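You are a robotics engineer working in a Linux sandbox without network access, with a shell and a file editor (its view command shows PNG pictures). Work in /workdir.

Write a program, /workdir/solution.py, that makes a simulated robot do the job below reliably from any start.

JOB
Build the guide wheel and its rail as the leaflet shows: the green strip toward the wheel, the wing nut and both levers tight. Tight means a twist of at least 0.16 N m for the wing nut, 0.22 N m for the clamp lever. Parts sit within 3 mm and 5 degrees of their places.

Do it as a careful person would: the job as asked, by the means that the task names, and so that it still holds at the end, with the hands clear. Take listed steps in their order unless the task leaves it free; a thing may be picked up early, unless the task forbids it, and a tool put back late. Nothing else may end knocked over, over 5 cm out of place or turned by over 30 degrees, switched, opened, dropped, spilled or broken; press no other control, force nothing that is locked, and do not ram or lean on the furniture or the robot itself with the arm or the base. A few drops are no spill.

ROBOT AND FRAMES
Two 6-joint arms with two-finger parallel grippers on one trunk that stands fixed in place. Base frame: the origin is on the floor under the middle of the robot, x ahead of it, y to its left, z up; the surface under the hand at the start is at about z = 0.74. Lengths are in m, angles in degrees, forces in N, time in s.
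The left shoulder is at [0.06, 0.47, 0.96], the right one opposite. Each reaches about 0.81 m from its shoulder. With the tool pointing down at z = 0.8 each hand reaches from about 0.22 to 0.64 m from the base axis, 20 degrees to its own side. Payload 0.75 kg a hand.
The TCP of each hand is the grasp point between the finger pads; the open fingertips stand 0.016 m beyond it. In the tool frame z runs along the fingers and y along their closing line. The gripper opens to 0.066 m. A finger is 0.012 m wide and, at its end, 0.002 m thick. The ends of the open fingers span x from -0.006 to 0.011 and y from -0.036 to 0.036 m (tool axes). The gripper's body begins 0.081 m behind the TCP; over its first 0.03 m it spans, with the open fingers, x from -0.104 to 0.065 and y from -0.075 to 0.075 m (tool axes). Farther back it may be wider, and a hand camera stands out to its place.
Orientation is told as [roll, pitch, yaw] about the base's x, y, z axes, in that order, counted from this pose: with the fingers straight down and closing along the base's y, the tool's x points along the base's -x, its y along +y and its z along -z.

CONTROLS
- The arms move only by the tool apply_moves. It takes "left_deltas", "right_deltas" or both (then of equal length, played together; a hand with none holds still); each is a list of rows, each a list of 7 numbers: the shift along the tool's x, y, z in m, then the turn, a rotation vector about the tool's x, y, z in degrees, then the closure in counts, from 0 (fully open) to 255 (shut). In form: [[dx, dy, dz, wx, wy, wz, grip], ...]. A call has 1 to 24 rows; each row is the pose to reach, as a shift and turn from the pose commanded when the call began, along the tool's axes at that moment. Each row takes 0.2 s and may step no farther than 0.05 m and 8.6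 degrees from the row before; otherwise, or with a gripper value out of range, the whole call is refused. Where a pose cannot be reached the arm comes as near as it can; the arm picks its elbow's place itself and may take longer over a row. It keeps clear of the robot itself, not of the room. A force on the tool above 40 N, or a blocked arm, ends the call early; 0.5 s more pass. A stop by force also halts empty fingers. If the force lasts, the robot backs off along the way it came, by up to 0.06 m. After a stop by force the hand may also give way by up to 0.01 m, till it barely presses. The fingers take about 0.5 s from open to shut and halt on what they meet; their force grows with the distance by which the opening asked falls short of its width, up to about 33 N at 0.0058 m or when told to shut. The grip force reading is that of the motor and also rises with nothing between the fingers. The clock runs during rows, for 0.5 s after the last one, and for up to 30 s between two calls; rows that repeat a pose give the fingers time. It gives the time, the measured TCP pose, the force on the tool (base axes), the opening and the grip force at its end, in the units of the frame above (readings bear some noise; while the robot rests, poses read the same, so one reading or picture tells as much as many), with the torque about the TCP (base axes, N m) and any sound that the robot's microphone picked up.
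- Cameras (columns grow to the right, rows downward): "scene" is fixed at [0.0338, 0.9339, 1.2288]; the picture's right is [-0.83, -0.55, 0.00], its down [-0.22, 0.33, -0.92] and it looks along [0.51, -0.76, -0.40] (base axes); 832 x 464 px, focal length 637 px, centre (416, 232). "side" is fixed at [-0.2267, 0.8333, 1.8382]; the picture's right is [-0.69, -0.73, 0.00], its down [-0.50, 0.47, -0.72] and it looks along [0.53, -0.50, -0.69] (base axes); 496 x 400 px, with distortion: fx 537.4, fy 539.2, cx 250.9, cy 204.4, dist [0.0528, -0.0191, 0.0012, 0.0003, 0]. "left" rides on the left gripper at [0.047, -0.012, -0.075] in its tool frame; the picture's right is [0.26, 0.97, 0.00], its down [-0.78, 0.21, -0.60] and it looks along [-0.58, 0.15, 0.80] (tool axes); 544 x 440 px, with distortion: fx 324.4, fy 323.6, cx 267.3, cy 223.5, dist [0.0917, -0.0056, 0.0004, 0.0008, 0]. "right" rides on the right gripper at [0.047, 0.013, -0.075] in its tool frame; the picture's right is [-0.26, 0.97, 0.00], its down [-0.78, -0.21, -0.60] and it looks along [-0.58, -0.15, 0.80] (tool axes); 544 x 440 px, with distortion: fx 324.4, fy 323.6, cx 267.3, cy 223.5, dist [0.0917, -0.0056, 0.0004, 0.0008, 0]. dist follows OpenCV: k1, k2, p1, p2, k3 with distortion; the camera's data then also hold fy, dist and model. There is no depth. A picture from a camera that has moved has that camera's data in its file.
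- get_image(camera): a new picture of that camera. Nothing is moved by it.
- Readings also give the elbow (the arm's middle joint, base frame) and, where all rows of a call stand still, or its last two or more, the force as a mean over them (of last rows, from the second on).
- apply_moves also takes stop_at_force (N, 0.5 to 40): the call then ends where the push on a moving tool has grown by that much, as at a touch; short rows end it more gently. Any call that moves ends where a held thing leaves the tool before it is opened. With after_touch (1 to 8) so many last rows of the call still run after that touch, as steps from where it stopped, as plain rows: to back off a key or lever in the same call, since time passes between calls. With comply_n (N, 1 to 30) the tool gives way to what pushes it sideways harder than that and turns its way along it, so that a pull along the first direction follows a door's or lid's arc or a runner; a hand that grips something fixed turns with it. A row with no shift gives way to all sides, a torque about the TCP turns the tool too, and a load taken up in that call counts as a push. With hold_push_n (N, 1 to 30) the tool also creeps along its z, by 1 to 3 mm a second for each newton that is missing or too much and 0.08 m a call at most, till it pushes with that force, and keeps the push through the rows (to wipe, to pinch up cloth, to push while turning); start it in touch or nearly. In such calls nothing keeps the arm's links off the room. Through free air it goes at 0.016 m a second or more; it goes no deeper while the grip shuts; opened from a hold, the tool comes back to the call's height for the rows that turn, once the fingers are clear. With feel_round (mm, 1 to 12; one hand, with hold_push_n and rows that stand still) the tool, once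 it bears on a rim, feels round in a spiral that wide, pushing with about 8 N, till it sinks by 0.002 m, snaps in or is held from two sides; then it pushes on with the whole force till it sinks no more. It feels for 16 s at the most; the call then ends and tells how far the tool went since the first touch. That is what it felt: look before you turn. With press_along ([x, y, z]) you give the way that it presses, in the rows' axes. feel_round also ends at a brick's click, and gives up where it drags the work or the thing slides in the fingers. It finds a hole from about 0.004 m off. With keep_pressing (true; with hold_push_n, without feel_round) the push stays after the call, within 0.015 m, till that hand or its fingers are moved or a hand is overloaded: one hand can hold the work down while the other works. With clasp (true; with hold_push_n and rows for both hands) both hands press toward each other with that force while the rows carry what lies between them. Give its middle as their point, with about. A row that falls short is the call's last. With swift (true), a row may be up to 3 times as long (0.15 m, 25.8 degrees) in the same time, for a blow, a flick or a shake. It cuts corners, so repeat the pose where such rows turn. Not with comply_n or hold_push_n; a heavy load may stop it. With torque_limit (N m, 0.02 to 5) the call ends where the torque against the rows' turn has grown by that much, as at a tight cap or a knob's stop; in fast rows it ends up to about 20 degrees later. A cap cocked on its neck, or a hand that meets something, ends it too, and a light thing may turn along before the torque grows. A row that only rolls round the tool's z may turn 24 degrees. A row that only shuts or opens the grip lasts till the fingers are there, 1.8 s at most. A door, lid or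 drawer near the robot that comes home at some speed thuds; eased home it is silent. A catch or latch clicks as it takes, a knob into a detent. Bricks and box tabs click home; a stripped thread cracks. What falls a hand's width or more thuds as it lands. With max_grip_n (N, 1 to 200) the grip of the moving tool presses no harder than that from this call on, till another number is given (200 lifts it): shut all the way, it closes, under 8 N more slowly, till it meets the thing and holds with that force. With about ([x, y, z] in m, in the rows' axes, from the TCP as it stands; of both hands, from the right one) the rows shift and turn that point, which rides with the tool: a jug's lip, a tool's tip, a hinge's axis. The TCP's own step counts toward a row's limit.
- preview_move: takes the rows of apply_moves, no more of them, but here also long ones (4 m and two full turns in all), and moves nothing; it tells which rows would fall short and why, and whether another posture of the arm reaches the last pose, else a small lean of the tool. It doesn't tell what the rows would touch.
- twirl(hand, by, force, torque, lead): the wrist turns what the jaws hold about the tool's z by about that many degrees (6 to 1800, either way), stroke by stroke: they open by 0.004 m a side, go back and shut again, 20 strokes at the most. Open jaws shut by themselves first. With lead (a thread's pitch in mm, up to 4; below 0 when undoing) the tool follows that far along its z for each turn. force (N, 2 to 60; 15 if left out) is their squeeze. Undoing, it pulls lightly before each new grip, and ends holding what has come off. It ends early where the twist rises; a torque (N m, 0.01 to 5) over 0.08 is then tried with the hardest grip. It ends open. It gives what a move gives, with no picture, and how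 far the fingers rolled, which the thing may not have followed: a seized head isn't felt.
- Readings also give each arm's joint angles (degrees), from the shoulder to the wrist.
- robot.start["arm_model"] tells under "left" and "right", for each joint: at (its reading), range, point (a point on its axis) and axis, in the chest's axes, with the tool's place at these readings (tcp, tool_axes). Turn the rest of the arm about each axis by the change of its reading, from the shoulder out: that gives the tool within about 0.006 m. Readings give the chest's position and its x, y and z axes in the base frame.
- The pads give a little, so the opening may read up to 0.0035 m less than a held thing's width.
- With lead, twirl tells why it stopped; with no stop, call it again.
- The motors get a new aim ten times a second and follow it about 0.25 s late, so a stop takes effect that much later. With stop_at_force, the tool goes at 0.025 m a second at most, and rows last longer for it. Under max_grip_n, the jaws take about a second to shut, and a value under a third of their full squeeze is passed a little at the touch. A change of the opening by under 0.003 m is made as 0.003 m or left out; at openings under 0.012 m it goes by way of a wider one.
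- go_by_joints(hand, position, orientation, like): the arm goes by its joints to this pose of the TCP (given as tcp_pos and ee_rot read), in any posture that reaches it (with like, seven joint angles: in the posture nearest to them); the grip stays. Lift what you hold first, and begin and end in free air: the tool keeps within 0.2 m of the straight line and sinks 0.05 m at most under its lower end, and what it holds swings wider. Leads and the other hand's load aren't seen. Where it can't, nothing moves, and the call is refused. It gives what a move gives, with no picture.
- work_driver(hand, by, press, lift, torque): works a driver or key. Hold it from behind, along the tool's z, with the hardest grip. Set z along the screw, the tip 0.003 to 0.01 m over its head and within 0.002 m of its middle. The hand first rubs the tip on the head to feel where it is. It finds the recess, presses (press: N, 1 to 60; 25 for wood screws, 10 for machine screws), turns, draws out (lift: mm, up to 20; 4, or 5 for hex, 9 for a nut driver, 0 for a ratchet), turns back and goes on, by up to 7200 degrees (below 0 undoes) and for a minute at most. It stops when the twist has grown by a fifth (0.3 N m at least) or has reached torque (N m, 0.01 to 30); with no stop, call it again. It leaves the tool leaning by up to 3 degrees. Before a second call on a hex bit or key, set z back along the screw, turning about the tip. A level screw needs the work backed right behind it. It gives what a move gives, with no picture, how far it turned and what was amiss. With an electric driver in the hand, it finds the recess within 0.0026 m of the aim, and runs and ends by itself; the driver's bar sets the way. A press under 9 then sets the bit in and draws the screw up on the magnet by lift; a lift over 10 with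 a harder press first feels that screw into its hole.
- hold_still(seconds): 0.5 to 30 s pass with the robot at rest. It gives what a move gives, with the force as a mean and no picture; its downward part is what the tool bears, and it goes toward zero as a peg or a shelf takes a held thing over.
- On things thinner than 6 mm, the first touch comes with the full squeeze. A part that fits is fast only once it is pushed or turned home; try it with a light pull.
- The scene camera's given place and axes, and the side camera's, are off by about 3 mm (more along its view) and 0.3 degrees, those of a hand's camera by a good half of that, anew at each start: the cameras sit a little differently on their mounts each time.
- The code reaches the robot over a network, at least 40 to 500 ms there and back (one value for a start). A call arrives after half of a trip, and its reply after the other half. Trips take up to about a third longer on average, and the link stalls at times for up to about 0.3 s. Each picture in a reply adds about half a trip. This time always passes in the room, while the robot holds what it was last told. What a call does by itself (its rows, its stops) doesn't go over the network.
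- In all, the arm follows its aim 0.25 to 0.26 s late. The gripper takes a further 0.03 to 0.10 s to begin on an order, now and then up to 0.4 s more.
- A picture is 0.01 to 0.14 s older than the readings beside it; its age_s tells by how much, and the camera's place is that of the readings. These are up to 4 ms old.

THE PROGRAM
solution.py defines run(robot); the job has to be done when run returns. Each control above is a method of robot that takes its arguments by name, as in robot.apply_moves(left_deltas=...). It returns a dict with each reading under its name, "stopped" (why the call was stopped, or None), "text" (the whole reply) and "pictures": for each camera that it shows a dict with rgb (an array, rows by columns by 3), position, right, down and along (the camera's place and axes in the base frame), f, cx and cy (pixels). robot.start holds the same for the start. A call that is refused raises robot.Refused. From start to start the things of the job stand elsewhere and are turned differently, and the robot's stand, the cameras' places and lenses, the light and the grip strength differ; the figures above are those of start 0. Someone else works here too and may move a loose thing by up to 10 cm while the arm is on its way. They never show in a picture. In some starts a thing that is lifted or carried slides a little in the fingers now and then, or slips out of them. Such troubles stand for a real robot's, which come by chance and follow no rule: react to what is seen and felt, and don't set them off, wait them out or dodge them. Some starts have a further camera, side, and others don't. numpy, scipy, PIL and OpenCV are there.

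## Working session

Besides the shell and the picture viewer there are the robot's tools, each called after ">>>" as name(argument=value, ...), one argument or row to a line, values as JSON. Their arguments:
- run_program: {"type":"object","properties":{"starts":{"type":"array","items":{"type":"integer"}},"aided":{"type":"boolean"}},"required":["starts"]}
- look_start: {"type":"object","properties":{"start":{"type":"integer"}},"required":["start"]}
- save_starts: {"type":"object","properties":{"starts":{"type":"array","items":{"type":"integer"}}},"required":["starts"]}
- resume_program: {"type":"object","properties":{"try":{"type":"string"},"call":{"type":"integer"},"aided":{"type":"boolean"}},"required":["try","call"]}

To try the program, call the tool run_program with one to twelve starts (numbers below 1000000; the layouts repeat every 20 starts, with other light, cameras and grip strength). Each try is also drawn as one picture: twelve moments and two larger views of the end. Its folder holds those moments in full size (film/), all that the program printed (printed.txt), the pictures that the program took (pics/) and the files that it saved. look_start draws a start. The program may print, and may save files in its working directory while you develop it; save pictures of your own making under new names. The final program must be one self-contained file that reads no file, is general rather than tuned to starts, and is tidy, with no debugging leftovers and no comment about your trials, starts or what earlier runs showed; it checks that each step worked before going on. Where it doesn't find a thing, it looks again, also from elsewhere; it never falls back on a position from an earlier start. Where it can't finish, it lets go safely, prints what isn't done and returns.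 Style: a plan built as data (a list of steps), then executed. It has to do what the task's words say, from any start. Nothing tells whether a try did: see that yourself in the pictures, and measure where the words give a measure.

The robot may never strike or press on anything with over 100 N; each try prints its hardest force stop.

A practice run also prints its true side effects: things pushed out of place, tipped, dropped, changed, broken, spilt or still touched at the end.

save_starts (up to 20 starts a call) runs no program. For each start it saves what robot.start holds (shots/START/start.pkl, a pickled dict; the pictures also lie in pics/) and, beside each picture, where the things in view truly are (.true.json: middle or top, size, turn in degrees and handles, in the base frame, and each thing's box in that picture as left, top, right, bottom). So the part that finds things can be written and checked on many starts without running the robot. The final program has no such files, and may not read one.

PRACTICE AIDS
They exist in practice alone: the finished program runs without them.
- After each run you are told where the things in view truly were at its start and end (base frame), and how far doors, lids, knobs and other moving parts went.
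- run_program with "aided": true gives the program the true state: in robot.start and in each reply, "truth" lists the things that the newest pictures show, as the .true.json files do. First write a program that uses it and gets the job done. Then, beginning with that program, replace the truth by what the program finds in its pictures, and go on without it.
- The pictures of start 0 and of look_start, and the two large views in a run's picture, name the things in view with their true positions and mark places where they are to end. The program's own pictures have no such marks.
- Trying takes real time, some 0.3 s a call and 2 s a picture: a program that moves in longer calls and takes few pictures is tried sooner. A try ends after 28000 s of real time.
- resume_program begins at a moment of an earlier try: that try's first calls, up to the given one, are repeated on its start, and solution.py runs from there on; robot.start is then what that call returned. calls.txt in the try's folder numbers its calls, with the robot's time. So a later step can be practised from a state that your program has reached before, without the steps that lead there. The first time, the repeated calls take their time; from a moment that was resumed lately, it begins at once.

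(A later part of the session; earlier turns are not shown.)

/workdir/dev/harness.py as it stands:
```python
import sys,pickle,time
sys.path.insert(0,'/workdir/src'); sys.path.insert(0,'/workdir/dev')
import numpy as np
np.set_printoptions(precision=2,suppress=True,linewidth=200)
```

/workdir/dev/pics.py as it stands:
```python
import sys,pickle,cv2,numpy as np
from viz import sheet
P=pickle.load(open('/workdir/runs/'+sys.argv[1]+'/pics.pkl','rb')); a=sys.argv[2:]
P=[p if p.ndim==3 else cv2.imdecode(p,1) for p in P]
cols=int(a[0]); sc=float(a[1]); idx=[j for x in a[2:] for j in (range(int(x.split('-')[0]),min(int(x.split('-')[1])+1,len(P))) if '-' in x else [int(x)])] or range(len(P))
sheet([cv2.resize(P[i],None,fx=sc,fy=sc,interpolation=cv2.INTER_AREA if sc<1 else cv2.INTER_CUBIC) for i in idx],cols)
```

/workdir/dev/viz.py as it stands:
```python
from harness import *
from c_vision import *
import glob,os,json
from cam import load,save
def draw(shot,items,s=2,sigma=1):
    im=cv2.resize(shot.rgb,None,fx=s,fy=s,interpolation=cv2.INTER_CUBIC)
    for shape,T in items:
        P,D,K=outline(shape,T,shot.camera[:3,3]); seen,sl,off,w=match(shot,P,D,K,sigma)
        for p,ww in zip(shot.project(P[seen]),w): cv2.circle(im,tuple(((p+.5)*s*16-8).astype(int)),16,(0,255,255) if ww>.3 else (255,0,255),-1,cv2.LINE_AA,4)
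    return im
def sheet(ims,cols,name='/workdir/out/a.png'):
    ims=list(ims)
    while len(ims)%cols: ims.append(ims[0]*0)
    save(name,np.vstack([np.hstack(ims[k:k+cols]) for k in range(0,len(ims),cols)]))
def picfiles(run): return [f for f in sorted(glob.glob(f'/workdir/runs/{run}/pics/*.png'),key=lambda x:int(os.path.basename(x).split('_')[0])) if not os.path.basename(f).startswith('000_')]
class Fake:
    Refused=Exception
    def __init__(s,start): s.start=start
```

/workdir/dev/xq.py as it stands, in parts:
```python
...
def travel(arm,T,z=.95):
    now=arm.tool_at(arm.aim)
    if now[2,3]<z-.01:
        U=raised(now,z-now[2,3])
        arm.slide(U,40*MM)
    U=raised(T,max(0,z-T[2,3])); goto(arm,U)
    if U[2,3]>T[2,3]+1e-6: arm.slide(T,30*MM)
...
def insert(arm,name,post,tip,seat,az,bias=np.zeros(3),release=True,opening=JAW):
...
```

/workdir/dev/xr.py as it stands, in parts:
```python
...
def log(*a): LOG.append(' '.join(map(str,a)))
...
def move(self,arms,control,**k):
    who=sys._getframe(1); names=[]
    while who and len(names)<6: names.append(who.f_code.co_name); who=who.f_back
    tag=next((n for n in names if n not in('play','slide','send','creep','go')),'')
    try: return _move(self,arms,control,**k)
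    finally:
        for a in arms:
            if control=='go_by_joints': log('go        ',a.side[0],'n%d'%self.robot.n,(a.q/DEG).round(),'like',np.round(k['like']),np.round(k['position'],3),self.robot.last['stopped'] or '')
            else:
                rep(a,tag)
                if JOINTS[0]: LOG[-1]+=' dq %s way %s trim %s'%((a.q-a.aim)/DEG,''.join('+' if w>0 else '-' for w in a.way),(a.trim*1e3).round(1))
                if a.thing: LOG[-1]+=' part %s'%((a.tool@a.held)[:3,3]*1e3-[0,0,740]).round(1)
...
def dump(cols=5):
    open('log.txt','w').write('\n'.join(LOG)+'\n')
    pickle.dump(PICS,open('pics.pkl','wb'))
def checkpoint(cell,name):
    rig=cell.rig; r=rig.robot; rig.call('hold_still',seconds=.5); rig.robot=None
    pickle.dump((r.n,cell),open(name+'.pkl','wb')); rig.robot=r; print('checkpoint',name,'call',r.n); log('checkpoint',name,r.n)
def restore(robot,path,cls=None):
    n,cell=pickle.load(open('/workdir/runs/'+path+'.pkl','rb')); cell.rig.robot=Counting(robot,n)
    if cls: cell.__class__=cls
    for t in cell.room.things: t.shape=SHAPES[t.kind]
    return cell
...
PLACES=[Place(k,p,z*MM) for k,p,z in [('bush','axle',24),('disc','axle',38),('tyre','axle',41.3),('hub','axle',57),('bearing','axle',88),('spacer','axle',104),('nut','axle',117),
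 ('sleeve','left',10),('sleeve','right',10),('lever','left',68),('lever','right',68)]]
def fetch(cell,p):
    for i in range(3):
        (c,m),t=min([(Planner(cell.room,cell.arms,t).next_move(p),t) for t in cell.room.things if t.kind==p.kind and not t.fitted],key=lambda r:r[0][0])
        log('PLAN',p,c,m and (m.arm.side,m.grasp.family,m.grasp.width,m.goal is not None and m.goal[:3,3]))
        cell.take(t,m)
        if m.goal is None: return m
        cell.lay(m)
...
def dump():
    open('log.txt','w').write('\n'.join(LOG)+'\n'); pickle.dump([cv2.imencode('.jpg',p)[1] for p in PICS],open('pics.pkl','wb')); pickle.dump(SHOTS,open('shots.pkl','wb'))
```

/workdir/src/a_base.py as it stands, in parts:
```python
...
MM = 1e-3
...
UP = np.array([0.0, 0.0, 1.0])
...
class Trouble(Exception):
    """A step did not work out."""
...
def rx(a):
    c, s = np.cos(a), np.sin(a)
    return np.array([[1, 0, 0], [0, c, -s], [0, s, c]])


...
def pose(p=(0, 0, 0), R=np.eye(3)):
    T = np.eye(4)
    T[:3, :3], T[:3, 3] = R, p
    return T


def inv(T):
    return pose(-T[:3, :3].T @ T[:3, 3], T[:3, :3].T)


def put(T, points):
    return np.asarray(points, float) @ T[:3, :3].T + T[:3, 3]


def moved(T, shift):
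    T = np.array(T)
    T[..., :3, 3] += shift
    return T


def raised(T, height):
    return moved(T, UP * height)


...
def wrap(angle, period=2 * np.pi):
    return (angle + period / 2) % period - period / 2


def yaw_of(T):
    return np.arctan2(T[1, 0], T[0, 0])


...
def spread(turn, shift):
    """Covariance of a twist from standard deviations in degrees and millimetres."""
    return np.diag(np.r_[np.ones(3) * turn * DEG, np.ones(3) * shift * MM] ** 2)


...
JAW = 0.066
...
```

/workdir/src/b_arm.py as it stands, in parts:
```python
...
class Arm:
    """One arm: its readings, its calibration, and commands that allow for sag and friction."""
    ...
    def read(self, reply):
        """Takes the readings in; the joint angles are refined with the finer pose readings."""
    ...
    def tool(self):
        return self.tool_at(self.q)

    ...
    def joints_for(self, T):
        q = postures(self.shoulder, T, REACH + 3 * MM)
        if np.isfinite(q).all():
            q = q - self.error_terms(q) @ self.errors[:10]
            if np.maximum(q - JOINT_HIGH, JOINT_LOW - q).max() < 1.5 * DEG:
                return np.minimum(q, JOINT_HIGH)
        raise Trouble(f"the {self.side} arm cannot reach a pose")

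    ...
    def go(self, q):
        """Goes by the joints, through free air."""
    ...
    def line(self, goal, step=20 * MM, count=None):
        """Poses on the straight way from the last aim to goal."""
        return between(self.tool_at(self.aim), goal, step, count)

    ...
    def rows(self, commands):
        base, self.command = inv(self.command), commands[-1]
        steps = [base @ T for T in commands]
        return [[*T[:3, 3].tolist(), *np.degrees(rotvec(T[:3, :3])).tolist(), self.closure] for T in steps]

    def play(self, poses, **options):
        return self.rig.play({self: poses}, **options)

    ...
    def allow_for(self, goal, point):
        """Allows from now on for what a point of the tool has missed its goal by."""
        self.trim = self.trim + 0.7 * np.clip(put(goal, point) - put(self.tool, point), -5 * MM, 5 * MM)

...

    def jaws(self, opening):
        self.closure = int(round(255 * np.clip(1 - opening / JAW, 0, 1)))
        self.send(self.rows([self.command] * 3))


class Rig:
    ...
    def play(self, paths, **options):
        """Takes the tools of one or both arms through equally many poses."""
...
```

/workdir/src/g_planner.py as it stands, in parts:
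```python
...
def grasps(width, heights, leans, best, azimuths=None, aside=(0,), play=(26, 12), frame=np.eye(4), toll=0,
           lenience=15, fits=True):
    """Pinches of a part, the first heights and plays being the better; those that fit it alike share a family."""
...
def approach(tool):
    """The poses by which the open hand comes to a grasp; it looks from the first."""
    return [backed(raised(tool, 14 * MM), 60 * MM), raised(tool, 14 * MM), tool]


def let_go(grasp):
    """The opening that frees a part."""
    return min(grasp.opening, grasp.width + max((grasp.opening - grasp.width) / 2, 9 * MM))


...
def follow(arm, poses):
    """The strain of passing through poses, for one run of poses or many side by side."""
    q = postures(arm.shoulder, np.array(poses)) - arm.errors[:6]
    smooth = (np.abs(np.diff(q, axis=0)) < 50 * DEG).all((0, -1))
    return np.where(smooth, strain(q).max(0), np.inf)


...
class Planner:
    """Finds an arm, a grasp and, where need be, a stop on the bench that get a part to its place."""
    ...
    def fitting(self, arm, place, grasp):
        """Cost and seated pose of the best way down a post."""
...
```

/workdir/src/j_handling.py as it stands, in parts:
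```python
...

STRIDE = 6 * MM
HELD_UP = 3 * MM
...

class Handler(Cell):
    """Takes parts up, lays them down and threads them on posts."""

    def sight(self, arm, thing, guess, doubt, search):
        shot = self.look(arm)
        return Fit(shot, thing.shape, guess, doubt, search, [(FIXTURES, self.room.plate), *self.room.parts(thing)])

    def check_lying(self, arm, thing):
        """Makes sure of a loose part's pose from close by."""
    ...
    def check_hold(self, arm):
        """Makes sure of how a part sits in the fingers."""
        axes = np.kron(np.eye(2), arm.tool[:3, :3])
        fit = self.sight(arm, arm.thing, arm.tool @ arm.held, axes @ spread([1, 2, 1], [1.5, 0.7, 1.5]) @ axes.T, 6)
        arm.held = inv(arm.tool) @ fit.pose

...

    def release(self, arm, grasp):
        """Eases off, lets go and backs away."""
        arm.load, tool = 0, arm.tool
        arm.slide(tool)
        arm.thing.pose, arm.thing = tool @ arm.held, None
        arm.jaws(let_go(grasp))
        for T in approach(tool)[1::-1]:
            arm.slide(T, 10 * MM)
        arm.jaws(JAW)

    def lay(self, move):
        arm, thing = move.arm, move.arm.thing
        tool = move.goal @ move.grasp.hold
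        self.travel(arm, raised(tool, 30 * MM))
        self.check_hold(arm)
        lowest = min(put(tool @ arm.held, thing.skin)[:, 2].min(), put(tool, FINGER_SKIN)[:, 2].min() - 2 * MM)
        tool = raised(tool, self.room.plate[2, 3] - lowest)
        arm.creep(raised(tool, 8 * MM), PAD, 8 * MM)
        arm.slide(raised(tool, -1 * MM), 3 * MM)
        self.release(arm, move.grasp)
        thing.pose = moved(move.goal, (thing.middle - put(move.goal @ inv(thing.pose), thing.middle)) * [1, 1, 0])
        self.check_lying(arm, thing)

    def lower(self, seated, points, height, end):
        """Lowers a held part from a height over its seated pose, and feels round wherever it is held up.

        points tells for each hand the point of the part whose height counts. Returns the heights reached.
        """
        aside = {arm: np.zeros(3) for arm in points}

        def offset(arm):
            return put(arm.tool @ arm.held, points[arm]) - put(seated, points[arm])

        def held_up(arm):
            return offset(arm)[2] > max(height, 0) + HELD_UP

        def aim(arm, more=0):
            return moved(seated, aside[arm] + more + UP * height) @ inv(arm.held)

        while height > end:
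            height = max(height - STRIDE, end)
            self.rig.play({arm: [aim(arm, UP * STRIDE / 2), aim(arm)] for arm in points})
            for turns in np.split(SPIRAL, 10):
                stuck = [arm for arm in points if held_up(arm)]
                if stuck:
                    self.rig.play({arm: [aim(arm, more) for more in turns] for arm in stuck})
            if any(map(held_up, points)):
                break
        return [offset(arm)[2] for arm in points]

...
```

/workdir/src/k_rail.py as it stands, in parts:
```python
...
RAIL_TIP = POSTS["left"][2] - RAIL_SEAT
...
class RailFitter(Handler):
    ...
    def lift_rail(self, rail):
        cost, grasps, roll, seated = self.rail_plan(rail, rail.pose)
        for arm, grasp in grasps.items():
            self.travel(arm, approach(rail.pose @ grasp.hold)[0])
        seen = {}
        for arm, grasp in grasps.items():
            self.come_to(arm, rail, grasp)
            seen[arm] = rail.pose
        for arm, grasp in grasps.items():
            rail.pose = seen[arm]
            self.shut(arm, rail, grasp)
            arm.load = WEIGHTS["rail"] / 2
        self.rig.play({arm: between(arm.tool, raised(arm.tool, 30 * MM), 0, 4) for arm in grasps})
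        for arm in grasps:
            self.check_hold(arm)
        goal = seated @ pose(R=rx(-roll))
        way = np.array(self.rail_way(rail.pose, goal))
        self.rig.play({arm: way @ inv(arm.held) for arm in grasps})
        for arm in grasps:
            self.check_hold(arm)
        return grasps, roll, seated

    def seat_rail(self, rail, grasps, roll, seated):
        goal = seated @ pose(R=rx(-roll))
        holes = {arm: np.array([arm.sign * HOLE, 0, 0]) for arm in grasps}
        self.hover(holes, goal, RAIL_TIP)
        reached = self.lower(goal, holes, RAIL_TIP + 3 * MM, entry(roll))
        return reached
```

View /workdir/out/a.png

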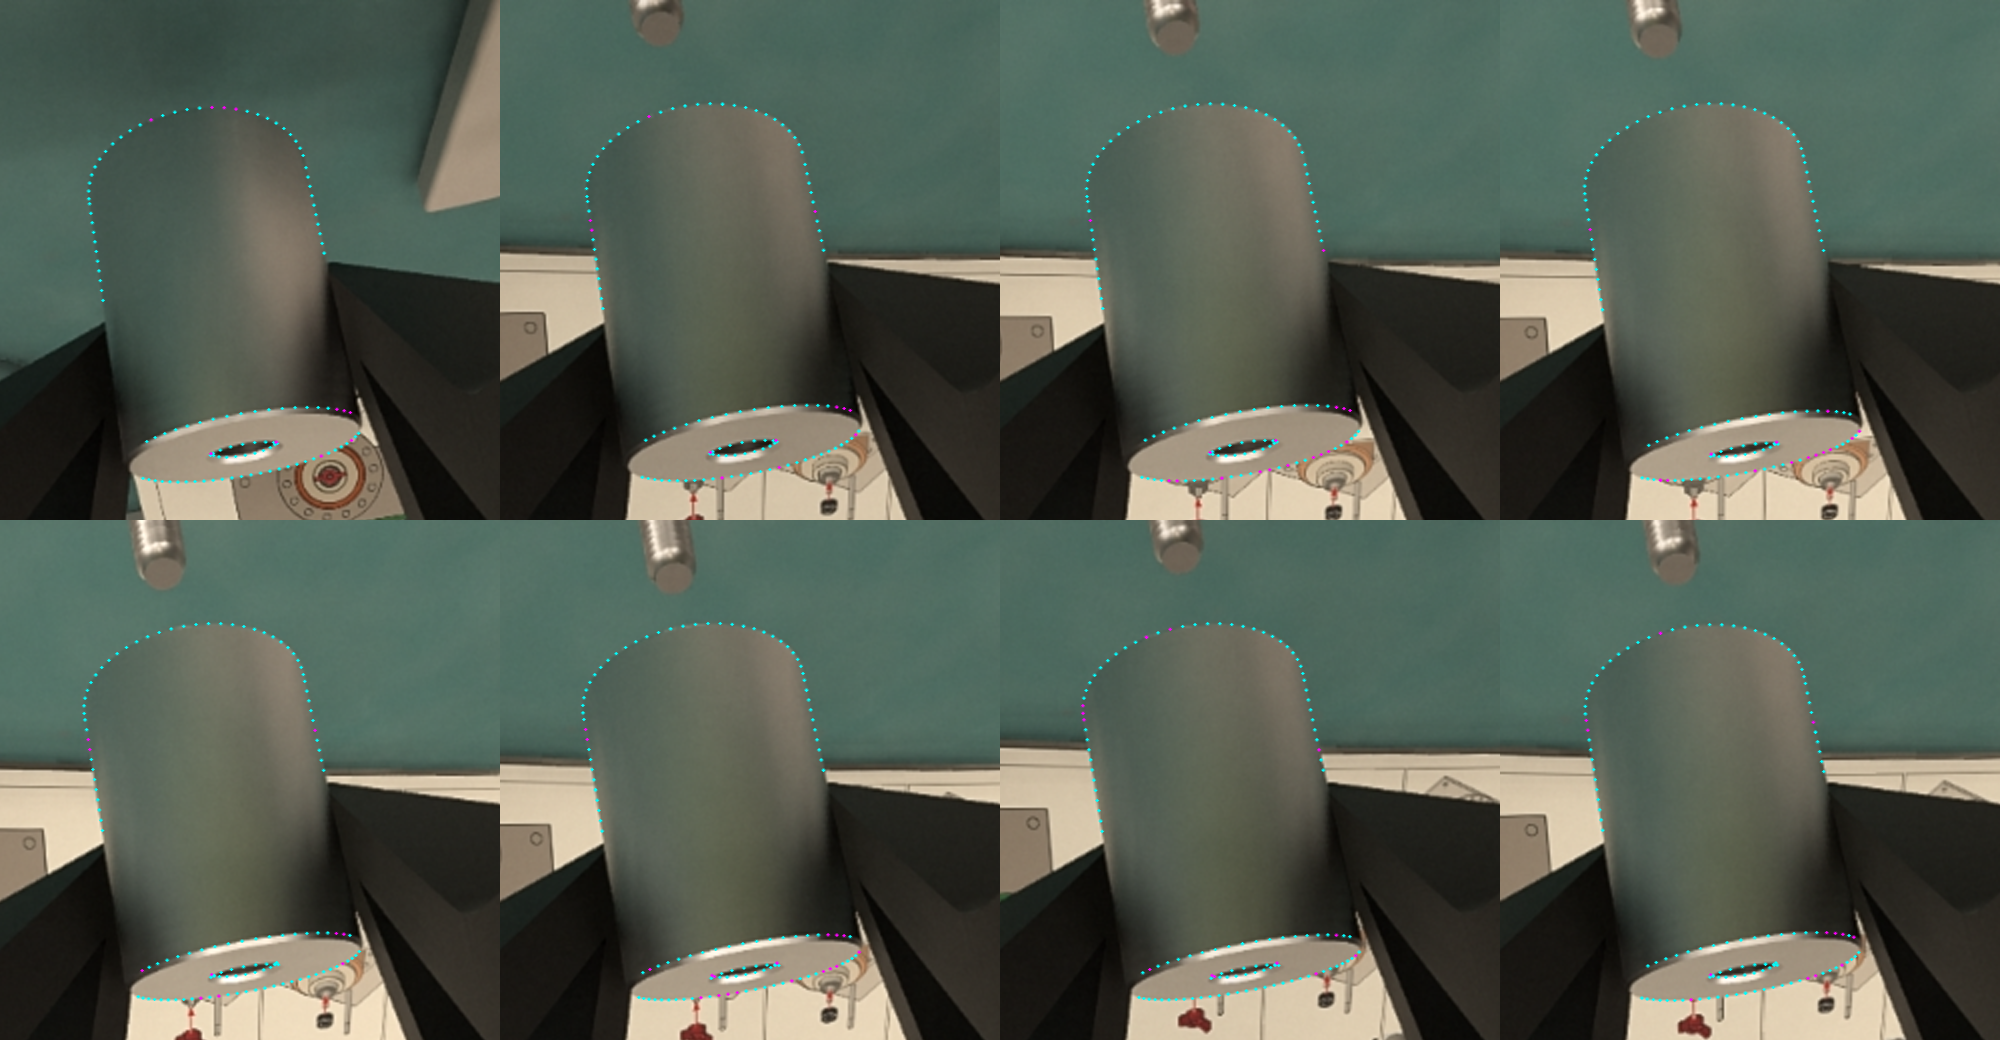

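```bash
cd /workdir; python3 - <<'E'
s=open('src/j_handling.py').read()
a=s.index("STRIDE = 6 * MM"); b=s.index("class Handler")
s=s[:a]+"""STRIDE = 12 * MM
PRESS = 8 * MM
HOME = 2.5 * MM
MIDDLE = np.zeros(3)
TRIES = np.array([[0, 0, 0], [0, 0, 0], [1, 1, 0], [-1, -1, 0], [1, -1, 0], [-1, 1, 0], [0, 0, 0]]) * 1.3 * MM


"""+s[b:]
a=s.index("    def release("); b=s.index("    def lay(")
s=s[:a]+'''    def release(self, arm, grasp):
        """Eases off, lets go and backs away."""
        arm.load, tool = 0, arm.tool
        arm.go(arm.q)
        arm.thing.pose, arm.thing = tool @ arm.held, None
        arm.jaws(let_go(grasp))
        for T in approach(tool)[1::-1]:
            arm.go(arm.joints_for(T))
        arm.jaws(JAW)

'''+s[b:]
a=s.index("    def lower(")
s=s[:a]+'''    def heights(self, holes, seated):
        """How far a held part is over its seated pose. holes tells for each hand the point that it answers for."""
        return {arm: (put(arm.tool @ arm.held, hole) - put(seated, hole))[2] for arm, hole in holes.items()}

    def bring(self, holes, goal, count=2):
        self.rig.play({arm: arm.line(goal @ inv(arm.held), count=count) for arm in holes})

    def check_holds(self, holes):
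        for arm in holes:
            self.check_hold(arm)

    def sink(self, holes, seated, height, enough):
        """Lowers a held part toward a height, and feels round for the hole wherever it stays higher than enough."""
        self.bring(holes, raised(seated, height), 3)
        for arm in holes:
            if self.heights(holes, seated)[arm] > enough:
                arm.feel_round()
        return max(self.heights(holes, seated).values()) <= enough

    def enter(self, holes, seated, tip):
        """Gets a part that is held over its posts onto their tips."""
        for aside in TRIES:
            self.check_holds(holes)
            for above in (14 * MM, 8 * MM, 3 * MM):
                goal = moved(seated, aside + UP * (tip + above))
                self.bring(holes, goal)
                for arm, hole in holes.items():
                    arm.allow_for(goal @ inv(arm.held), put(arm.held, hole))
            if self.sink(holes, moved(seated, aside), tip - PRESS, tip - 2.2 * MM):
                return
            self.bring(holes, raised(seated, tip + HOVER), 8)
        raise Trouble("a part does not go onto its post")

    def lower(self, holes, seated):
        """Takes a part down its posts to its seat."""
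        setbacks = 0
        while (height := max(self.heights(holes, seated).values())) > HOME:
            setbacks += not self.sink(holes, seated, max(height - STRIDE, -5 * MM), max(height - 4 * MM, HOME))
            if setbacks > 2:
                raise Trouble("a part does not go down its post")

    def offer(self, arm, place, grasp):
        """Carries a part over its post; returns its seated pose and the height of the post's tip over that."""
        cost, seated = Planner(self.room, self.arms, arm.thing).fitting(arm, place, grasp)
        tip = POSTS[place.post][2] - place.seat
        self.travel(arm, raised(seated, tip + HOVER) @ grasp.hold)
        return seated, tip

    def thread(self, arm, place, grasp):
        thing = arm.thing
        seated, tip = self.offer(arm, place, grasp)
        self.enter({arm: MIDDLE}, seated, tip)
        self.lower({arm: MIDDLE}, seated)
        self.release(arm, grasp)
        thing.pose, thing.fitted = seated, True
        self.sight(arm, thing, seated, spread([1, 1, 5], [1, 1, 3]), 8)
'''
open('src/j_handling.py','w').write(s)
s=open('src/b_arm.py').read()
s=s.replace('''    def jaws(self''','''    def feel_round(self):
        """Presses down lightly and seeks the hole under a held part."""
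        self.rig.call("apply_moves", **{self.side + "_deltas": self.rows([self.command] * 3)}, hold_push_n=3,
                      feel_round=4, press_along=(-self.command[2, :3]).tolist())
        self.go(self.q)

    def jaws(self''')
open('src/b_arm.py','w').write(s)
s=open('src/k_rail.py').read()
a=s.index("        for arm in grasps:\n            self.check_hold(arm)\n        return grasps")
s=s[:a]+'''        return grasps, roll, seated

    def check_holds(self, holes):
        """Two hands on the rail have to agree on where it is lengthwise."""
        super().check_holds(holes)
        poses = {arm: arm.tool @ arm.held for arm in holes}
        middle = np.mean([T[:3, 3] for T in poses.values()], 0)
        for arm, T in poses.items():
            arm.held = arm.held @ pose([put(inv(T), middle)[0], 0, 0])

    def seat_rail(self, rail, grasps, roll, seated):
        goal = seated @ pose(R=rx(-roll))
        holes = {arm: np.array([arm.sign * HOLE, 0, 0]) for arm in grasps}
        self.enter(holes, goal, RAIL_TIP)
        level = np.array([raised(seated, RAIL_TIP - PRESS), seated])
        for arm, grasp in grasps.items():
            if follow(arm, level @ grasp.hold) == np.inf:
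                self.release(arm, grasp)
                del holes[arm]
        if holes:
            self.bring(holes, level[0], 4)
            self.lower(holes, seated)
        for arm in holes:
            self.release(arm, grasps[arm])
        rail.pose, rail.fitted = seated, True
        for arm in grasps:
            self.sight(arm, rail, seated, spread([3, 1, 0.3], [1, 1, 3]), 8)
'''
open('src/k_rail.py','w').write(s)
s=open('dev/xr.py').read()
s=s.replace("('play','slide','send','creep','go')","('play','slide','send','creep','go','bring')")
s+='''
_feel=Arm.feel_round
def feel(self):
    b=self.tool@self.held; _call=self.rig.call; out=[]
    def call(c,**k):
        r=_call(c,**k)
        if 'feel_round' in k: out.append((r['stopped'],((self.tool@self.held)[:3,3]-b[:3,3])*1e3))
        return r
    self.rig.call=call
    try: _feel(self)
    finally: del self.rig.call
    log('FEEL',self.side,out[0][1].round(1),(out[0][0] or '')[30:90],'then',((self.tool@self.held)[:3,3]-b[:3,3])*1e3)
Arm.feel_round=feel
'''
open('dev/xr.py','w').write(s)
E
cat > solution.py <<'E'
import sys; sys.path.insert(0,'/workdir/dev')
from xr import *
def run(robot):
    try:
        cell=restore(robot,'022_start0/over',RailFitter); g,roll,seated=cell.keep; rail=[t for t in cell.room.things if t.kind=='rail'][0]
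        cell.seat_rail(rail,g,roll,seated); checkpoint(cell,'rail')
    except Trouble as e: print(e)
    finally: dump()
E
cat > dev/lg <<'E'
#!/bin/bash
# compact log view: lg RUN [sed range]
sed 's/ T \[[^]]*\]//; s/  */ /g; s/\[ /[/g; s/ \]/]/g' /workdir/runs/$1/log.txt | sed -n "${2:-1,\$}p" | cut -c1-200
E
chmod +x dev/lg
```

```text
(no output)
```

>>> resume_program(
  try="022_start0",
  call=227,
)

```text
start 0: the program ran to its end; ended at 379 s after 25 calls; force stops 0; side effects: none; picture: runs/031_start0/film.png
truly, at the start (base frame, m): bronze bush middle [0.598, -0.293, 0.747], turned 45.0 degrees; wheel disc middle [0.427, 0.284, 0.765], turned -8.0 degrees; wheel tyre middle [0.697, 0.314, 0.758], turned 126.0 degrees; wheel hub middle [0.612, 0.506, 0.759], turned -145.0 degrees; ball bearing middle [0.457, -0.197, 0.748], turned 131.0 degrees; black spacer middle [0.392, 0.447, 0.746], turned 92.0 degrees; guide rail middle [0.414, -0.01, 0.748], turned -72.0 degrees; post sleeve middle [0.727, -0.249, 0.761], turned 106.0 degrees; post sleeve middle [0.608, -0.159, 0.761], turned -164.0 degrees; wing nut middle [0.474, 0.481, 0.752], turned 76.0 degrees; clamp lever middle [0.533, -0.444, 0.752], turned 165.0 degrees; clamp lever middle [0.693, -0.415, 0.752], turned -139.0 degrees
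truly, at the end (base frame, m): bronze bush middle [0.598, -0.293, 0.747], turned 45.0 degrees; wheel disc middle [0.48, 0.304, 0.765], turned -10.0 degrees; wheel tyre middle [0.697, 0.314, 0.758], turned 126.0 degrees; wheel hub middle [0.612, 0.506, 0.759], turned -145.0 degrees; ball bearing middle [0.457, -0.197, 0.748], turned 131.0 degrees; black spacer middle [0.392, 0.447, 0.746], turned 92.0 degrees; guide rail middle [0.63, 0.041, 0.8], turned -90.0 degrees; post sleeve middle [0.635, -0.074, 0.771], turned 119.0 degrees; post sleeve middle [0.635, 0.155, 0.771], turned -53.0 degrees; wing nut middle [0.474, 0.481, 0.752], turned 76.0 degrees; clamp lever middle [0.533, -0.444, 0.752], turned 165.0 degrees; clamp lever middle [0.693, -0.415, 0.752], turned -139.0 degrees; leaflet middle [0.916, -0.014, 0.873], turned -90.0 degrees
checkpoint rail call 252
```

```bash
cd /workdir; dev/lg 031_start0 1,60
```

```text
 see 0 check_hold rail 0.81/420 [-0.3 0.2 0.] [0.2 0.8 -0.8] sd [0.12 0.23 0.12] at [632.5 48.6 846.3]
 see 1 check_hold rail 0.71/396 [-0.3 0.1 -0.1] [0.4 0. -0.9] sd [0.13 0.47 0.11] at [632.7 49.9 847.]
enter l n232 t347 tcp [622.6 178.7 852.9] err [1.6 -0.1 -4.1] [-0.2 0.1 -0.2] F [13.5, -5.2, 0.0] w 0.0347 part [632.2 49.1 92.6]
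enter r n232 t347 tcp [625.9 -85.5 856.2] err [-0.1 -0.6 0.] [-0.2 -0.2 -0.3] F [2.7, 1.5, 1.1] w 0.0347 part [631.8 48.6 95.9]
enter l n233 t348 tcp [620. 179.5 844.7] err [-0.9 0.7 -6.3] [0.2 0.4 -0.1] F [17.7, -7.2, -1.6] w 0.0346 part [629.9 50.1 83.5]
enter r n233 t348 tcp [623.9 -84. 851.] err [-2. 1. 0.8] [-0.1 -0.2 0.] F [3.8, 0.8, 1.0] w 0.0346 part [629.2 50.2 91.]
enter l n234 t350 tcp [619.6 179.9 843.] err [-1.4 1.1 -3.] [0.3 0.5 -0.1] F [-0.8, 0.2, -3.2] w 0.0347 part [629.5 50.5 81.5]
enter r n234 t350 tcp [624. -83.9 845.9] err [-1.9 1. 0.7] [0.2 0. 0.1] F [-19.9, -8.5, 2.1] w 0.0347 part [629.1 50.3 86.5]
sink l n235 t351 tcp [621.6 179.6 845.] err [0.7 0.9 10.] [0.2 0.1 -0.] F [-15.4, 6.7, 2.4] w 0.0346 part [631.7 50.3 83.8]
sink r n235 t351 tcp [627.4 -84.5 842.4] err [1.4 0.5 8.2] [0.7 -0.3 0.1] F [-15.0, -6.8, 8.5] w 0.0347 part [632.4 50. 84.1]
go l n237 [-24. 54. -41. -16. 56. 70.] like [24. 53. 0. 49. 16. 55. -70.] [0.63 0.17 0.86] 
FEEL left [2.6 -1. -14.3] it sank and bears again, or is held from two sides; the comm then [1.58 -0.95 -12.71]
go l n238 [-24. 54. -41. -16. 56. 70.] like [24. 53. 0. 49. 16. 56. -70.] [0.63 0.17 0.85] 
jaws l n239 t362 tcp [621.5 178.8 832.1] err [-0.1 0.2 -0.] [0.1 0.1 -0.] F [-10.1, 5.0, -2.0] w 0.0458 
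go l n240 [-24. 54. -42. -15. 58. 70.] like [24. 51. 0. 47. 16. 58. -70.] [0.64 0.17 0.88] 
go l n241 [-22. 45. -37. -16. 61. 70.] like [22. 43. 0. 53. 16. 62. -70.] [0.62 0.19 0.93] 
jaws l n242 t366 tcp [610.5 199.4 900.4] err [-0.1 0.6 -1.1] [-0.1 0.1 -0.1] F [16.8, -7.5, -3.0] w 0.0657 
go r n243 [22. 67. -58. 48. 62. -93.] like [22. 66. 0. 32. 48. 62. -93.] [0.64 -0.1 0.86] 
jaws r n244 t368 tcp [626.7 -84.8 834.5] err [0.1 0.2 0.5] [-0.1 0.1 -0.] F [-8.8, -2.9, -0.9] w 0.0456 
go r n245 [22. 66. -59. 47. 63. -92.] like [22. 64. 0. 31. 47. 63. -92.] [0.64 -0.1 0.89] 
go r n246 [18. 55. -44. 49. 63. -97.] like [18. 52. 0. 47. 50. 63. -98.] [0.63 -0.14 0.92] 
jaws r n247 t373 tcp [620.5 -129.5 889.6] err [0.5 -1.7 -0.1] [0.2 0.1 -0.] F [22.7, 8.0, -2.8] w 0.0657 
 see 2 seat_rail rail 0.87/328 [0.1 -0.2 -0.1] [0.1 -0.9 0.] sd [0.13 0.36 0.38] at [631.3 48.4 793.3]
 see 3 seat_rail rail 0.84/295 [0.3 -1. -0.1] [0.9 1.6 0.1] sd [0.11 0.54 0.31] at [632.1 50.9 793.4]
checkpoint rail 252
```

```bash
cd /workdir; cat > solution.py <<'E'
import sys; sys.path.insert(0,'/workdir/dev')
from xr import *
def run(robot):
    try:
        cell=restore(robot,'031_start0/rail',RailFitter)
        for t in cell.room.things:
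            if t.kind=='disc': t.pose=moved(t.pose,[.053,.02,0])
        p=PLACES[10]; m=fetch(cell,p); a=m.arm; cell.keep=(p,m); checkpoint(cell,'held')
        seated,tip=cell.offer(a,p,m.grasp); H={a:MIDDLE}
        print([(d,float(follow(a,[raised(seated@pose(R=rz(d*DEG)),h)@m.grasp.hold for h in (tip+HOVER,tip-PRESS)]).round(1))) for d in range(-90,91,10)])
        cell.check_hold(a); cell.keep=(p,m,seated,tip); checkpoint(cell,'over')
    except Trouble as e: print(e)
    finally: dump()
E
```

```text
(no output)
```

>>> resume_program(
  try="031_start0",
  call=252,
)

```text
start 0: the program ran to its end; ended at 416 s after 24 calls; force stops 0; side effects: gw lever0 is still touched; picture: runs/032_start0/film.png
truly, at the start (base frame, m): bronze bush middle [0.598, -0.293, 0.747], turned 45.0 degrees; wheel disc middle [0.427, 0.284, 0.765], turned -8.0 degrees; wheel tyre middle [0.697, 0.314, 0.758], turned 126.0 degrees; wheel hub middle [0.612, 0.506, 0.759], turned -145.0 degrees; ball bearing middle [0.457, -0.197, 0.748], turned 131.0 degrees; black spacer middle [0.392, 0.447, 0.746], turned 92.0 degrees; guide rail middle [0.414, -0.01, 0.748], turned -72.0 degrees; post sleeve middle [0.727, -0.249, 0.761], turned 106.0 degrees; post sleeve middle [0.608, -0.159, 0.761], turned -164.0 degrees; wing nut middle [0.474, 0.481, 0.752], turned 76.0 degrees; clamp lever middle [0.533, -0.444, 0.752], turned 165.0 degrees; clamp lever middle [0.693, -0.415, 0.752], turned -139.0 degrees
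truly, at the end (base frame, m): bronze bush middle [0.598, -0.293, 0.747], turned 45.0 degrees; wheel disc middle [0.48, 0.304, 0.765], turned -10.0 degrees; wheel tyre middle [0.697, 0.314, 0.758], turned 126.0 degrees; wheel hub middle [0.612, 0.506, 0.759], turned -145.0 degrees; ball bearing middle [0.457, -0.197, 0.748], turned 131.0 degrees; black spacer middle [0.392, 0.447, 0.746], turned 92.0 degrees; guide rail middle [0.63, 0.041, 0.8], turned -90.0 degrees; post sleeve middle [0.635, -0.074, 0.771], turned 119.0 degrees; post sleeve middle [0.635, 0.155, 0.771], turned -53.0 degrees; wing nut middle [0.474, 0.481, 0.752], turned 76.0 degrees; clamp lever middle [0.634, -0.051, 0.866], turned 90.0 degrees; clamp lever middle [0.693, -0.415, 0.752], turned -139.0 degrees; leaflet middle [0.916, -0.014, 0.873], turned -90.0 degrees
checkpoint held call 270
[(-90, inf), (-80, inf), (-70, inf), (-60, inf), (-50, inf), (-40, inf), (-30, inf), (-20, inf), (-10, 3.8), (0, 0.5), (10, 0.6), (20, 1.2), (30, 4.3), (40, 4.8), (50, 1.4), (60, 0.7), (70, 0.6), (80, 3.5), (90, inf)]
checkpoint over call 276
```

```bash
cd /workdir; dev/lg 032_start0 1,70; python3 dev/pics.py 032_start0 4 0.8
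```

```text
PLAN Place(kind='lever', post='right', seat=0.068) 1.4000415380439248 ('right', (10, 60, 0, -90), 0.0316, False)
go l n253 [-14. 12. -2. -8. 68. 31.] like [14. 11. 0. 88. 8. 68. -31.] [0.5 0.34 1.01] 
go l n254 [-5. -21. 33. 0. 75. -7.] like [6. -22. 0. 123. -0. 75. 8.] [0.31 0.45 1.] 
go r n255 [17. 52. -33. 10. 73. -75.] like [17. 50. 0. 57. 10. 73. -75.] [0.58 -0.27 0.83] 
go r n256 [16. 49. -23. -30. 83. -52.] like [16. 47. 0. 67. -30. 83. -52.] [0.56 -0.43 0.84] 
 see 0 check_lying lever 0.59/126 [2. 0.2 -0.8] [-0.4 1.1 -0.7] sd [0.13 0.16 0.63] at [554.8 -461.9 758.1]
jaws r n259 t392 tcp [558.5 -414.5 822.8] err [-2.3 -2. -1.1] [-0.4 0.5 -0.2] F [7.5, 1.5, -4.5] w 0.0497 
come_to r n260 t394 tcp [558. -446.5 774.4] err [-0.4 -0. -0.5] [-0.3 0.1 0.3] F [3.3, 1.2, 4.2] w 0.0497 
 see 1 check_lying lever 0.49/144 [-1.6 -2.2 -0.] [0.2 -0.1 0.6] sd [0.13 0.08 0.34] at [555. -461.9 758.6]
come_to r n263 t398 tcp [559.8 -447.4 767.7] err [1.4 -0.9 -0.5] [-0.1 0.2 0.1] F [3.5, 0.5, 3.6] w 0.0497 
come_to r n264 t399 tcp [558.8 -446.3 763.8] err [0.4 0.2 2.6] [-0.2 0.1 0.1] F [-7.7, -2.6, 4.6] w 0.0497 
come_to r n265 t400 tcp [557.2 -446.1 760.4] err [-1.3 0.4 -0.8] [0. 0. 0.1] F [3.0, 0.7, 3.2] w 0.0497 
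jaws r n266 t402 tcp [556.1 -446.1 759.1] err [-2.3 0.4 -2.1] [-0.2 0. 0.1] F [0.0, 0.3, 4.1] w 0.0309 
take r n267 t403 tcp [554. -446.6 785.9] err [-2.2 -0.5 -3.2] [0. 0.4 0.2] F [15.6, 3.6, -8.0] w 0.0309 part [550.4 -461.8 45.]
 see 2 check_hold lever 0.47/116 [0.3 -0.1 -1.1] [-0.5 0.3 0.5] sd [0.25 0.06 0.36] at [549.8 -461.5 785.5]
checkpoint held 270
go r n271 [29. 50. -26. -48. 58. 17.] like [28. 49. 0. 63. -49. 58. 17.] [0.65 -0.3 0.85] 
go r n272 [43. 51. -36. -65. 43. 83.] like [43. 51. 0. 52. -65. 43. 83.] [0.65 -0.09 0.95] 
go r n273 [43. 58. -37. -65. 43. 82.] like [43. 58. 0. 52. -65. 43. 82.] [0.64 -0.09 0.86] 
 see 3 check_hold lever 0.54/116 [0.4 0.1 -0.1] [0.1 0. -0.5] sd [0.35 0.21 0.08] at [631.3 -64.5 844.9]
checkpoint over 276
```

View /workdir/out/a.png

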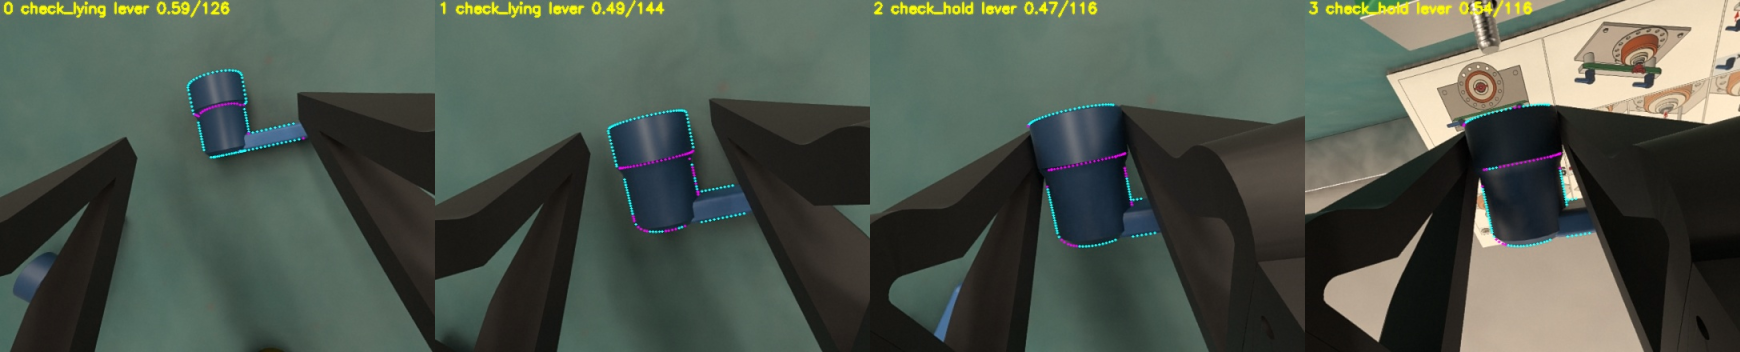

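```bash
cd /workdir; cat > solution.py <<'E'
import sys; sys.path.insert(0,'/workdir/dev')
from xr import *
def run(robot):
    try:
        cell=restore(robot,'032_start0/over',RailFitter); p,m,seated,tip=cell.keep; a=m.arm; H={a:MIDDLE}; S=lambda d:seated@pose(R=rz(d*DEG))
        o=lambda:((a.tool@a.held)[:3,3]-raised(seated,tip)[:3,3])*1e3
        for sw in (0,15,30,45,60,80):
            d0=sw-10 if sw>20 else 10
            a.play([raised(S(d),tip+HOVER)@inv(a.held) for d in np.linspace(wrap(yaw_of(inv(seated)@a.tool@a.held))/DEG,d0,20)])
            cell.enter(H,S(d0),tip); z0=o()
            if sw: a.play([raised(S(d),tip-PRESS)@inv(a.held) for d in np.linspace(d0,d0-sw,sw//4+1)[1:]])
            z1=o(); cell.bring(H,raised(S(d0-sw),tip+7*MM),4); z2=o(); print(sw,z0,z1,z2,a.force)
            if z2[2]<0: cell.keep=(p,m,S(d0-sw),tip); checkpoint(cell,'engaged'); break
            cell.bring(H,raised(S(d0-sw),tip+HOVER),4)
    except Trouble as e: print(e)
    finally: dump()
E
```

```text
(no output)
```

>>> resume_program(
  try="032_start0",
  call=276,
)

```text
start 0: the program ran to its end; ended at 469 s after 23 calls; force stops 0; side effects: gw lever0 is still touched; picture: runs/033_start0/film.png
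truly, at the start (base frame, m): bronze bush middle [0.598, -0.293, 0.747], turned 45.0 degrees; wheel disc middle [0.427, 0.284, 0.765], turned -8.0 degrees; wheel tyre middle [0.697, 0.314, 0.758], turned 126.0 degrees; wheel hub middle [0.612, 0.506, 0.759], turned -145.0 degrees; ball bearing middle [0.457, -0.197, 0.748], turned 131.0 degrees; black spacer middle [0.392, 0.447, 0.746], turned 92.0 degrees; guide rail middle [0.414, -0.01, 0.748], turned -72.0 degrees; post sleeve middle [0.727, -0.249, 0.761], turned 106.0 degrees; post sleeve middle [0.608, -0.159, 0.761], turned -164.0 degrees; wing nut middle [0.474, 0.481, 0.752], turned 76.0 degrees; clamp lever middle [0.533, -0.444, 0.752], turned 165.0 degrees; clamp lever middle [0.693, -0.415, 0.752], turned -139.0 degrees
truly, at the end (base frame, m): bronze bush middle [0.598, -0.293, 0.747], turned 45.0 degrees; wheel disc middle [0.48, 0.304, 0.765], turned -10.0 degrees; wheel tyre middle [0.697, 0.314, 0.758], turned 126.0 degrees; wheel hub middle [0.612, 0.506, 0.759], turned -145.0 degrees; ball bearing middle [0.457, -0.197, 0.748], turned 131.0 degrees; black spacer middle [0.392, 0.447, 0.746], turned 92.0 degrees; guide rail middle [0.63, 0.041, 0.8], turned -90.0 degrees; post sleeve middle [0.635, -0.074, 0.771], turned 119.0 degrees; post sleeve middle [0.635, 0.155, 0.771], turned -53.0 degrees; wing nut middle [0.474, 0.481, 0.752], turned 76.0 degrees; clamp lever middle [0.636, -0.052, 0.837], turned 87.0 degrees; clamp lever middle [0.693, -0.415, 0.752], turned -139.0 degrees; leaflet middle [0.916, -0.014, 0.873], turned -90.0 degrees
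0 [-0.53 -0.34 -6.19] [-0.53 -0.34 -6.19] [0.47 0.64 5.07] [ 2.3  1.8 -7.2]
15 [-0.91 -0.04 -6.26] [-0.78  0.12 -6.33] [-1.46  0.18 -6.14] [ 26.7  24.4 -15.5]
checkpoint engaged call 299
```

```bash
cd /workdir; dev/lg 033_start0 | grep -E "FEEL|sink|see"
```

```text
 see 0 check_hold lever 0.56/117 [0.4 0.9 -0.3] [-0.4 0.2 0.1] sd [0.36 0.19 0.07] at [631.9 -64.9 841.8]
sink r n283 t428 tcp [632.6 -65.3 836.] err [1.1 0.5 6.7] [0.2 -0.1 0.3] F [-13.7, -10.6, 8.8] w 0.0309 part [634.4 -65.2 81.]
FEEL right [-1.6 -1. -4.9] it sank and bears again, or is held from two sides; the com then [-1.65 -0.95 -4.94]
 see 1 check_hold lever 0.55/116 [-0.5 -0.2 -0.3] [0. 0.1 -0.1] sd [0.36 0.19 0.08] at [632.9 -65.9 842.6]
sink r n294 t455 tcp [633.3 -64.9 836.8] err [1.7 1.2 7.6] [0.1 -0.6 0.1] F [-9.1, -6.9, 8.1] w 0.0308 part [635.2 -64.5 81.9]
FEEL right [-2.6 -1.2 -6.] it sank and bears again, or is held from two sides; the com then [-2.76 -1.31 -5.91]
```

```bash
cd /workdir; grep -v "^end" runs/016_start6/printed.txt | tail -12 | cut -c1-220; cat runs/017_start6/solution.py | tail -12; cut -c1-200 runs/017_start6/printed.txt | tail -22
```

```text
7 from -65 to 164 [0.01] None
   nut 0.45 [ -0.3   0.6 119.9] yaw rel 63
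8 from -63 to 164 [-0.08] None
   nut 0.47 [ -0.1   0.6 119.2] yaw rel 60
9 from -60 to 164 [-0.07] None
   nut 0.45 [ -0.1   0.8 118.7] yaw rel 63
10 from -63 to 164 [-0.03] None
   nut 0.46 [ -0.3   0.6 118.1] yaw rel 63
checkpoint k10 call 424
11 from -63 to 154 [-0.08 -0.09 -0.01 -0.01 -0.02 -0.08 -0.11 -0.03 -0.1  -0.04 -0.05 -0.02 -0.04 -0.13 -0.08 -0.11 -0.09 -0.1  -0.05 -0.15 -0.11 -0.34] mine
checkpoint tight call 449
   nut 0.42 [ -0.    0.6 117.3] yaw rel 76
def run(robot):
    rig,th=restore(robot,'016_start6/tight'); cal=th['cal']; axle=cal.plate[:3,3]; arm=rig.arms['left']
    def tz(): return arm.torque@arm.tool[:3,2]
    r=rig.call('get_image',camera='scene'); t=r.get('truth'); print([x for x in (t['things'] if isinstance(t,dict) else t) if 'nut' in x['name']], [k for k in t] if isinstance(t,dict) else '')
    def nut():
        t=rig.call('get_image',camera='scene')['truth']; return [(x['yaw'],x['centre'][2]) for x in (t['things'] if isinstance(t,dict) else t) if 'nut' in x['name']]
    arm.roll(-15*DEG); arm.jaws(JAW); arm.roll(-180*DEG); arm.jaws(.033)
    for i in range(26):
        s=arm.roll(3*DEG,1.5*DEG); r=rig.robot.last
        print('%.1f %.1f'%(arm.aim[5]/DEG,arm.q[5]/DEG),'tz %.2f'%tz(),r['left_force'],r['left_grip_width'],r['left_finger_force'],s,nut(),(arm.tool[:3,3]*1e3).round(1),[l for l in r['text'].split('\n') if 'sound' in l or 'heard' in l or 'crack' in l])
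        if abs(tz())>1.5: break
    print(r['text'][:300])
-17.4 -19.6 tz -0.33 [2.9, -4.3, 0.8] 0.0336 3.0 None [(19.0, 0.869)] [425.8 -11.9 881.7] []
-14.4 -16.6 tz -0.23 [0.7, -2.3, 0.1] 0.0336 2.8 None [(17.0, 0.869)] [425.8 -11.8 881.8] []
-11.4 -13.9 tz -0.35 [1.2, -2.6, 1.2] 0.0336 2.7 None [(15.0, 0.869)] [425.8 -11.9 882.1] []
-8.4 -10.7 tz -0.37 [0.2, -1.3, 1.0] 0.0339 4.0 None [(13.0, 0.869)] [425.2 -12.  882.1] []
-5.4 -7.1 tz -0.22 [-0.9, -0.8, 0.9] 0.0347 5.8 None [(12.0, 0.869)] [424.3 -11.7 881.8] []
-2.4 -4.8 tz -0.31 [4.2, -7.9, 5.7] 0.035 7.1 None [(11.0, 0.869)] [423.8 -11.6 881.5] []
0.6 -2.0 tz -0.43 [6.3, -8.4, 5.3] 0.0353 7.0 None [(9.0, 0.869)] [423.6 -11.7 881.3] []
3.6 0.9 tz -0.47 [5.0, -7.5, 4.5] 0.0353 6.9 None [(6.0, 0.869)] [423.4 -11.6 881. ] []
6.6 2.1 tz -0.66 [-3.1, 0.2, 1.6] 0.0353 6.8 None [(6.0, 0.869)] [423.2 -11.6 880.9] []
9.6 2.9 tz -1.02 [-5.4, 2.4, -0.1] 0.0353 7.6 None [(6.0, 0.869)] [423.  -11.3 880.7] []
12.6 3.3 tz -1.43 [-0.4, -4.2, 1.2] 0.0353 7.8 None [(6.0, 0.869)] [422.8 -11.2 880.7] []
15.6 4.1 tz -1.80 [-4.3, 0.7, 0.9] 0.0357 8.2 None [(6.0, 0.869)] [422.7 -11.2 880.8] []
clock: 753.0
left_tcp_pos: [0.4263, -0.008, 0.8814]
left_ee_rot: [-0.4, -20.5, -55.3]
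left_force: [-4.3, 0.7, 0.9]
left_torque: [-0.01, 0.34, 1.82]
left_grip_width: 0.0357
left_finger_force: 8.2
left_joint angles: [52.1, 41.3, 0.0, 63.7, 1.8, 54.6, -4.1]
left_elbow: [0.2089, 0.2789, 1.1462]
right_tc
```

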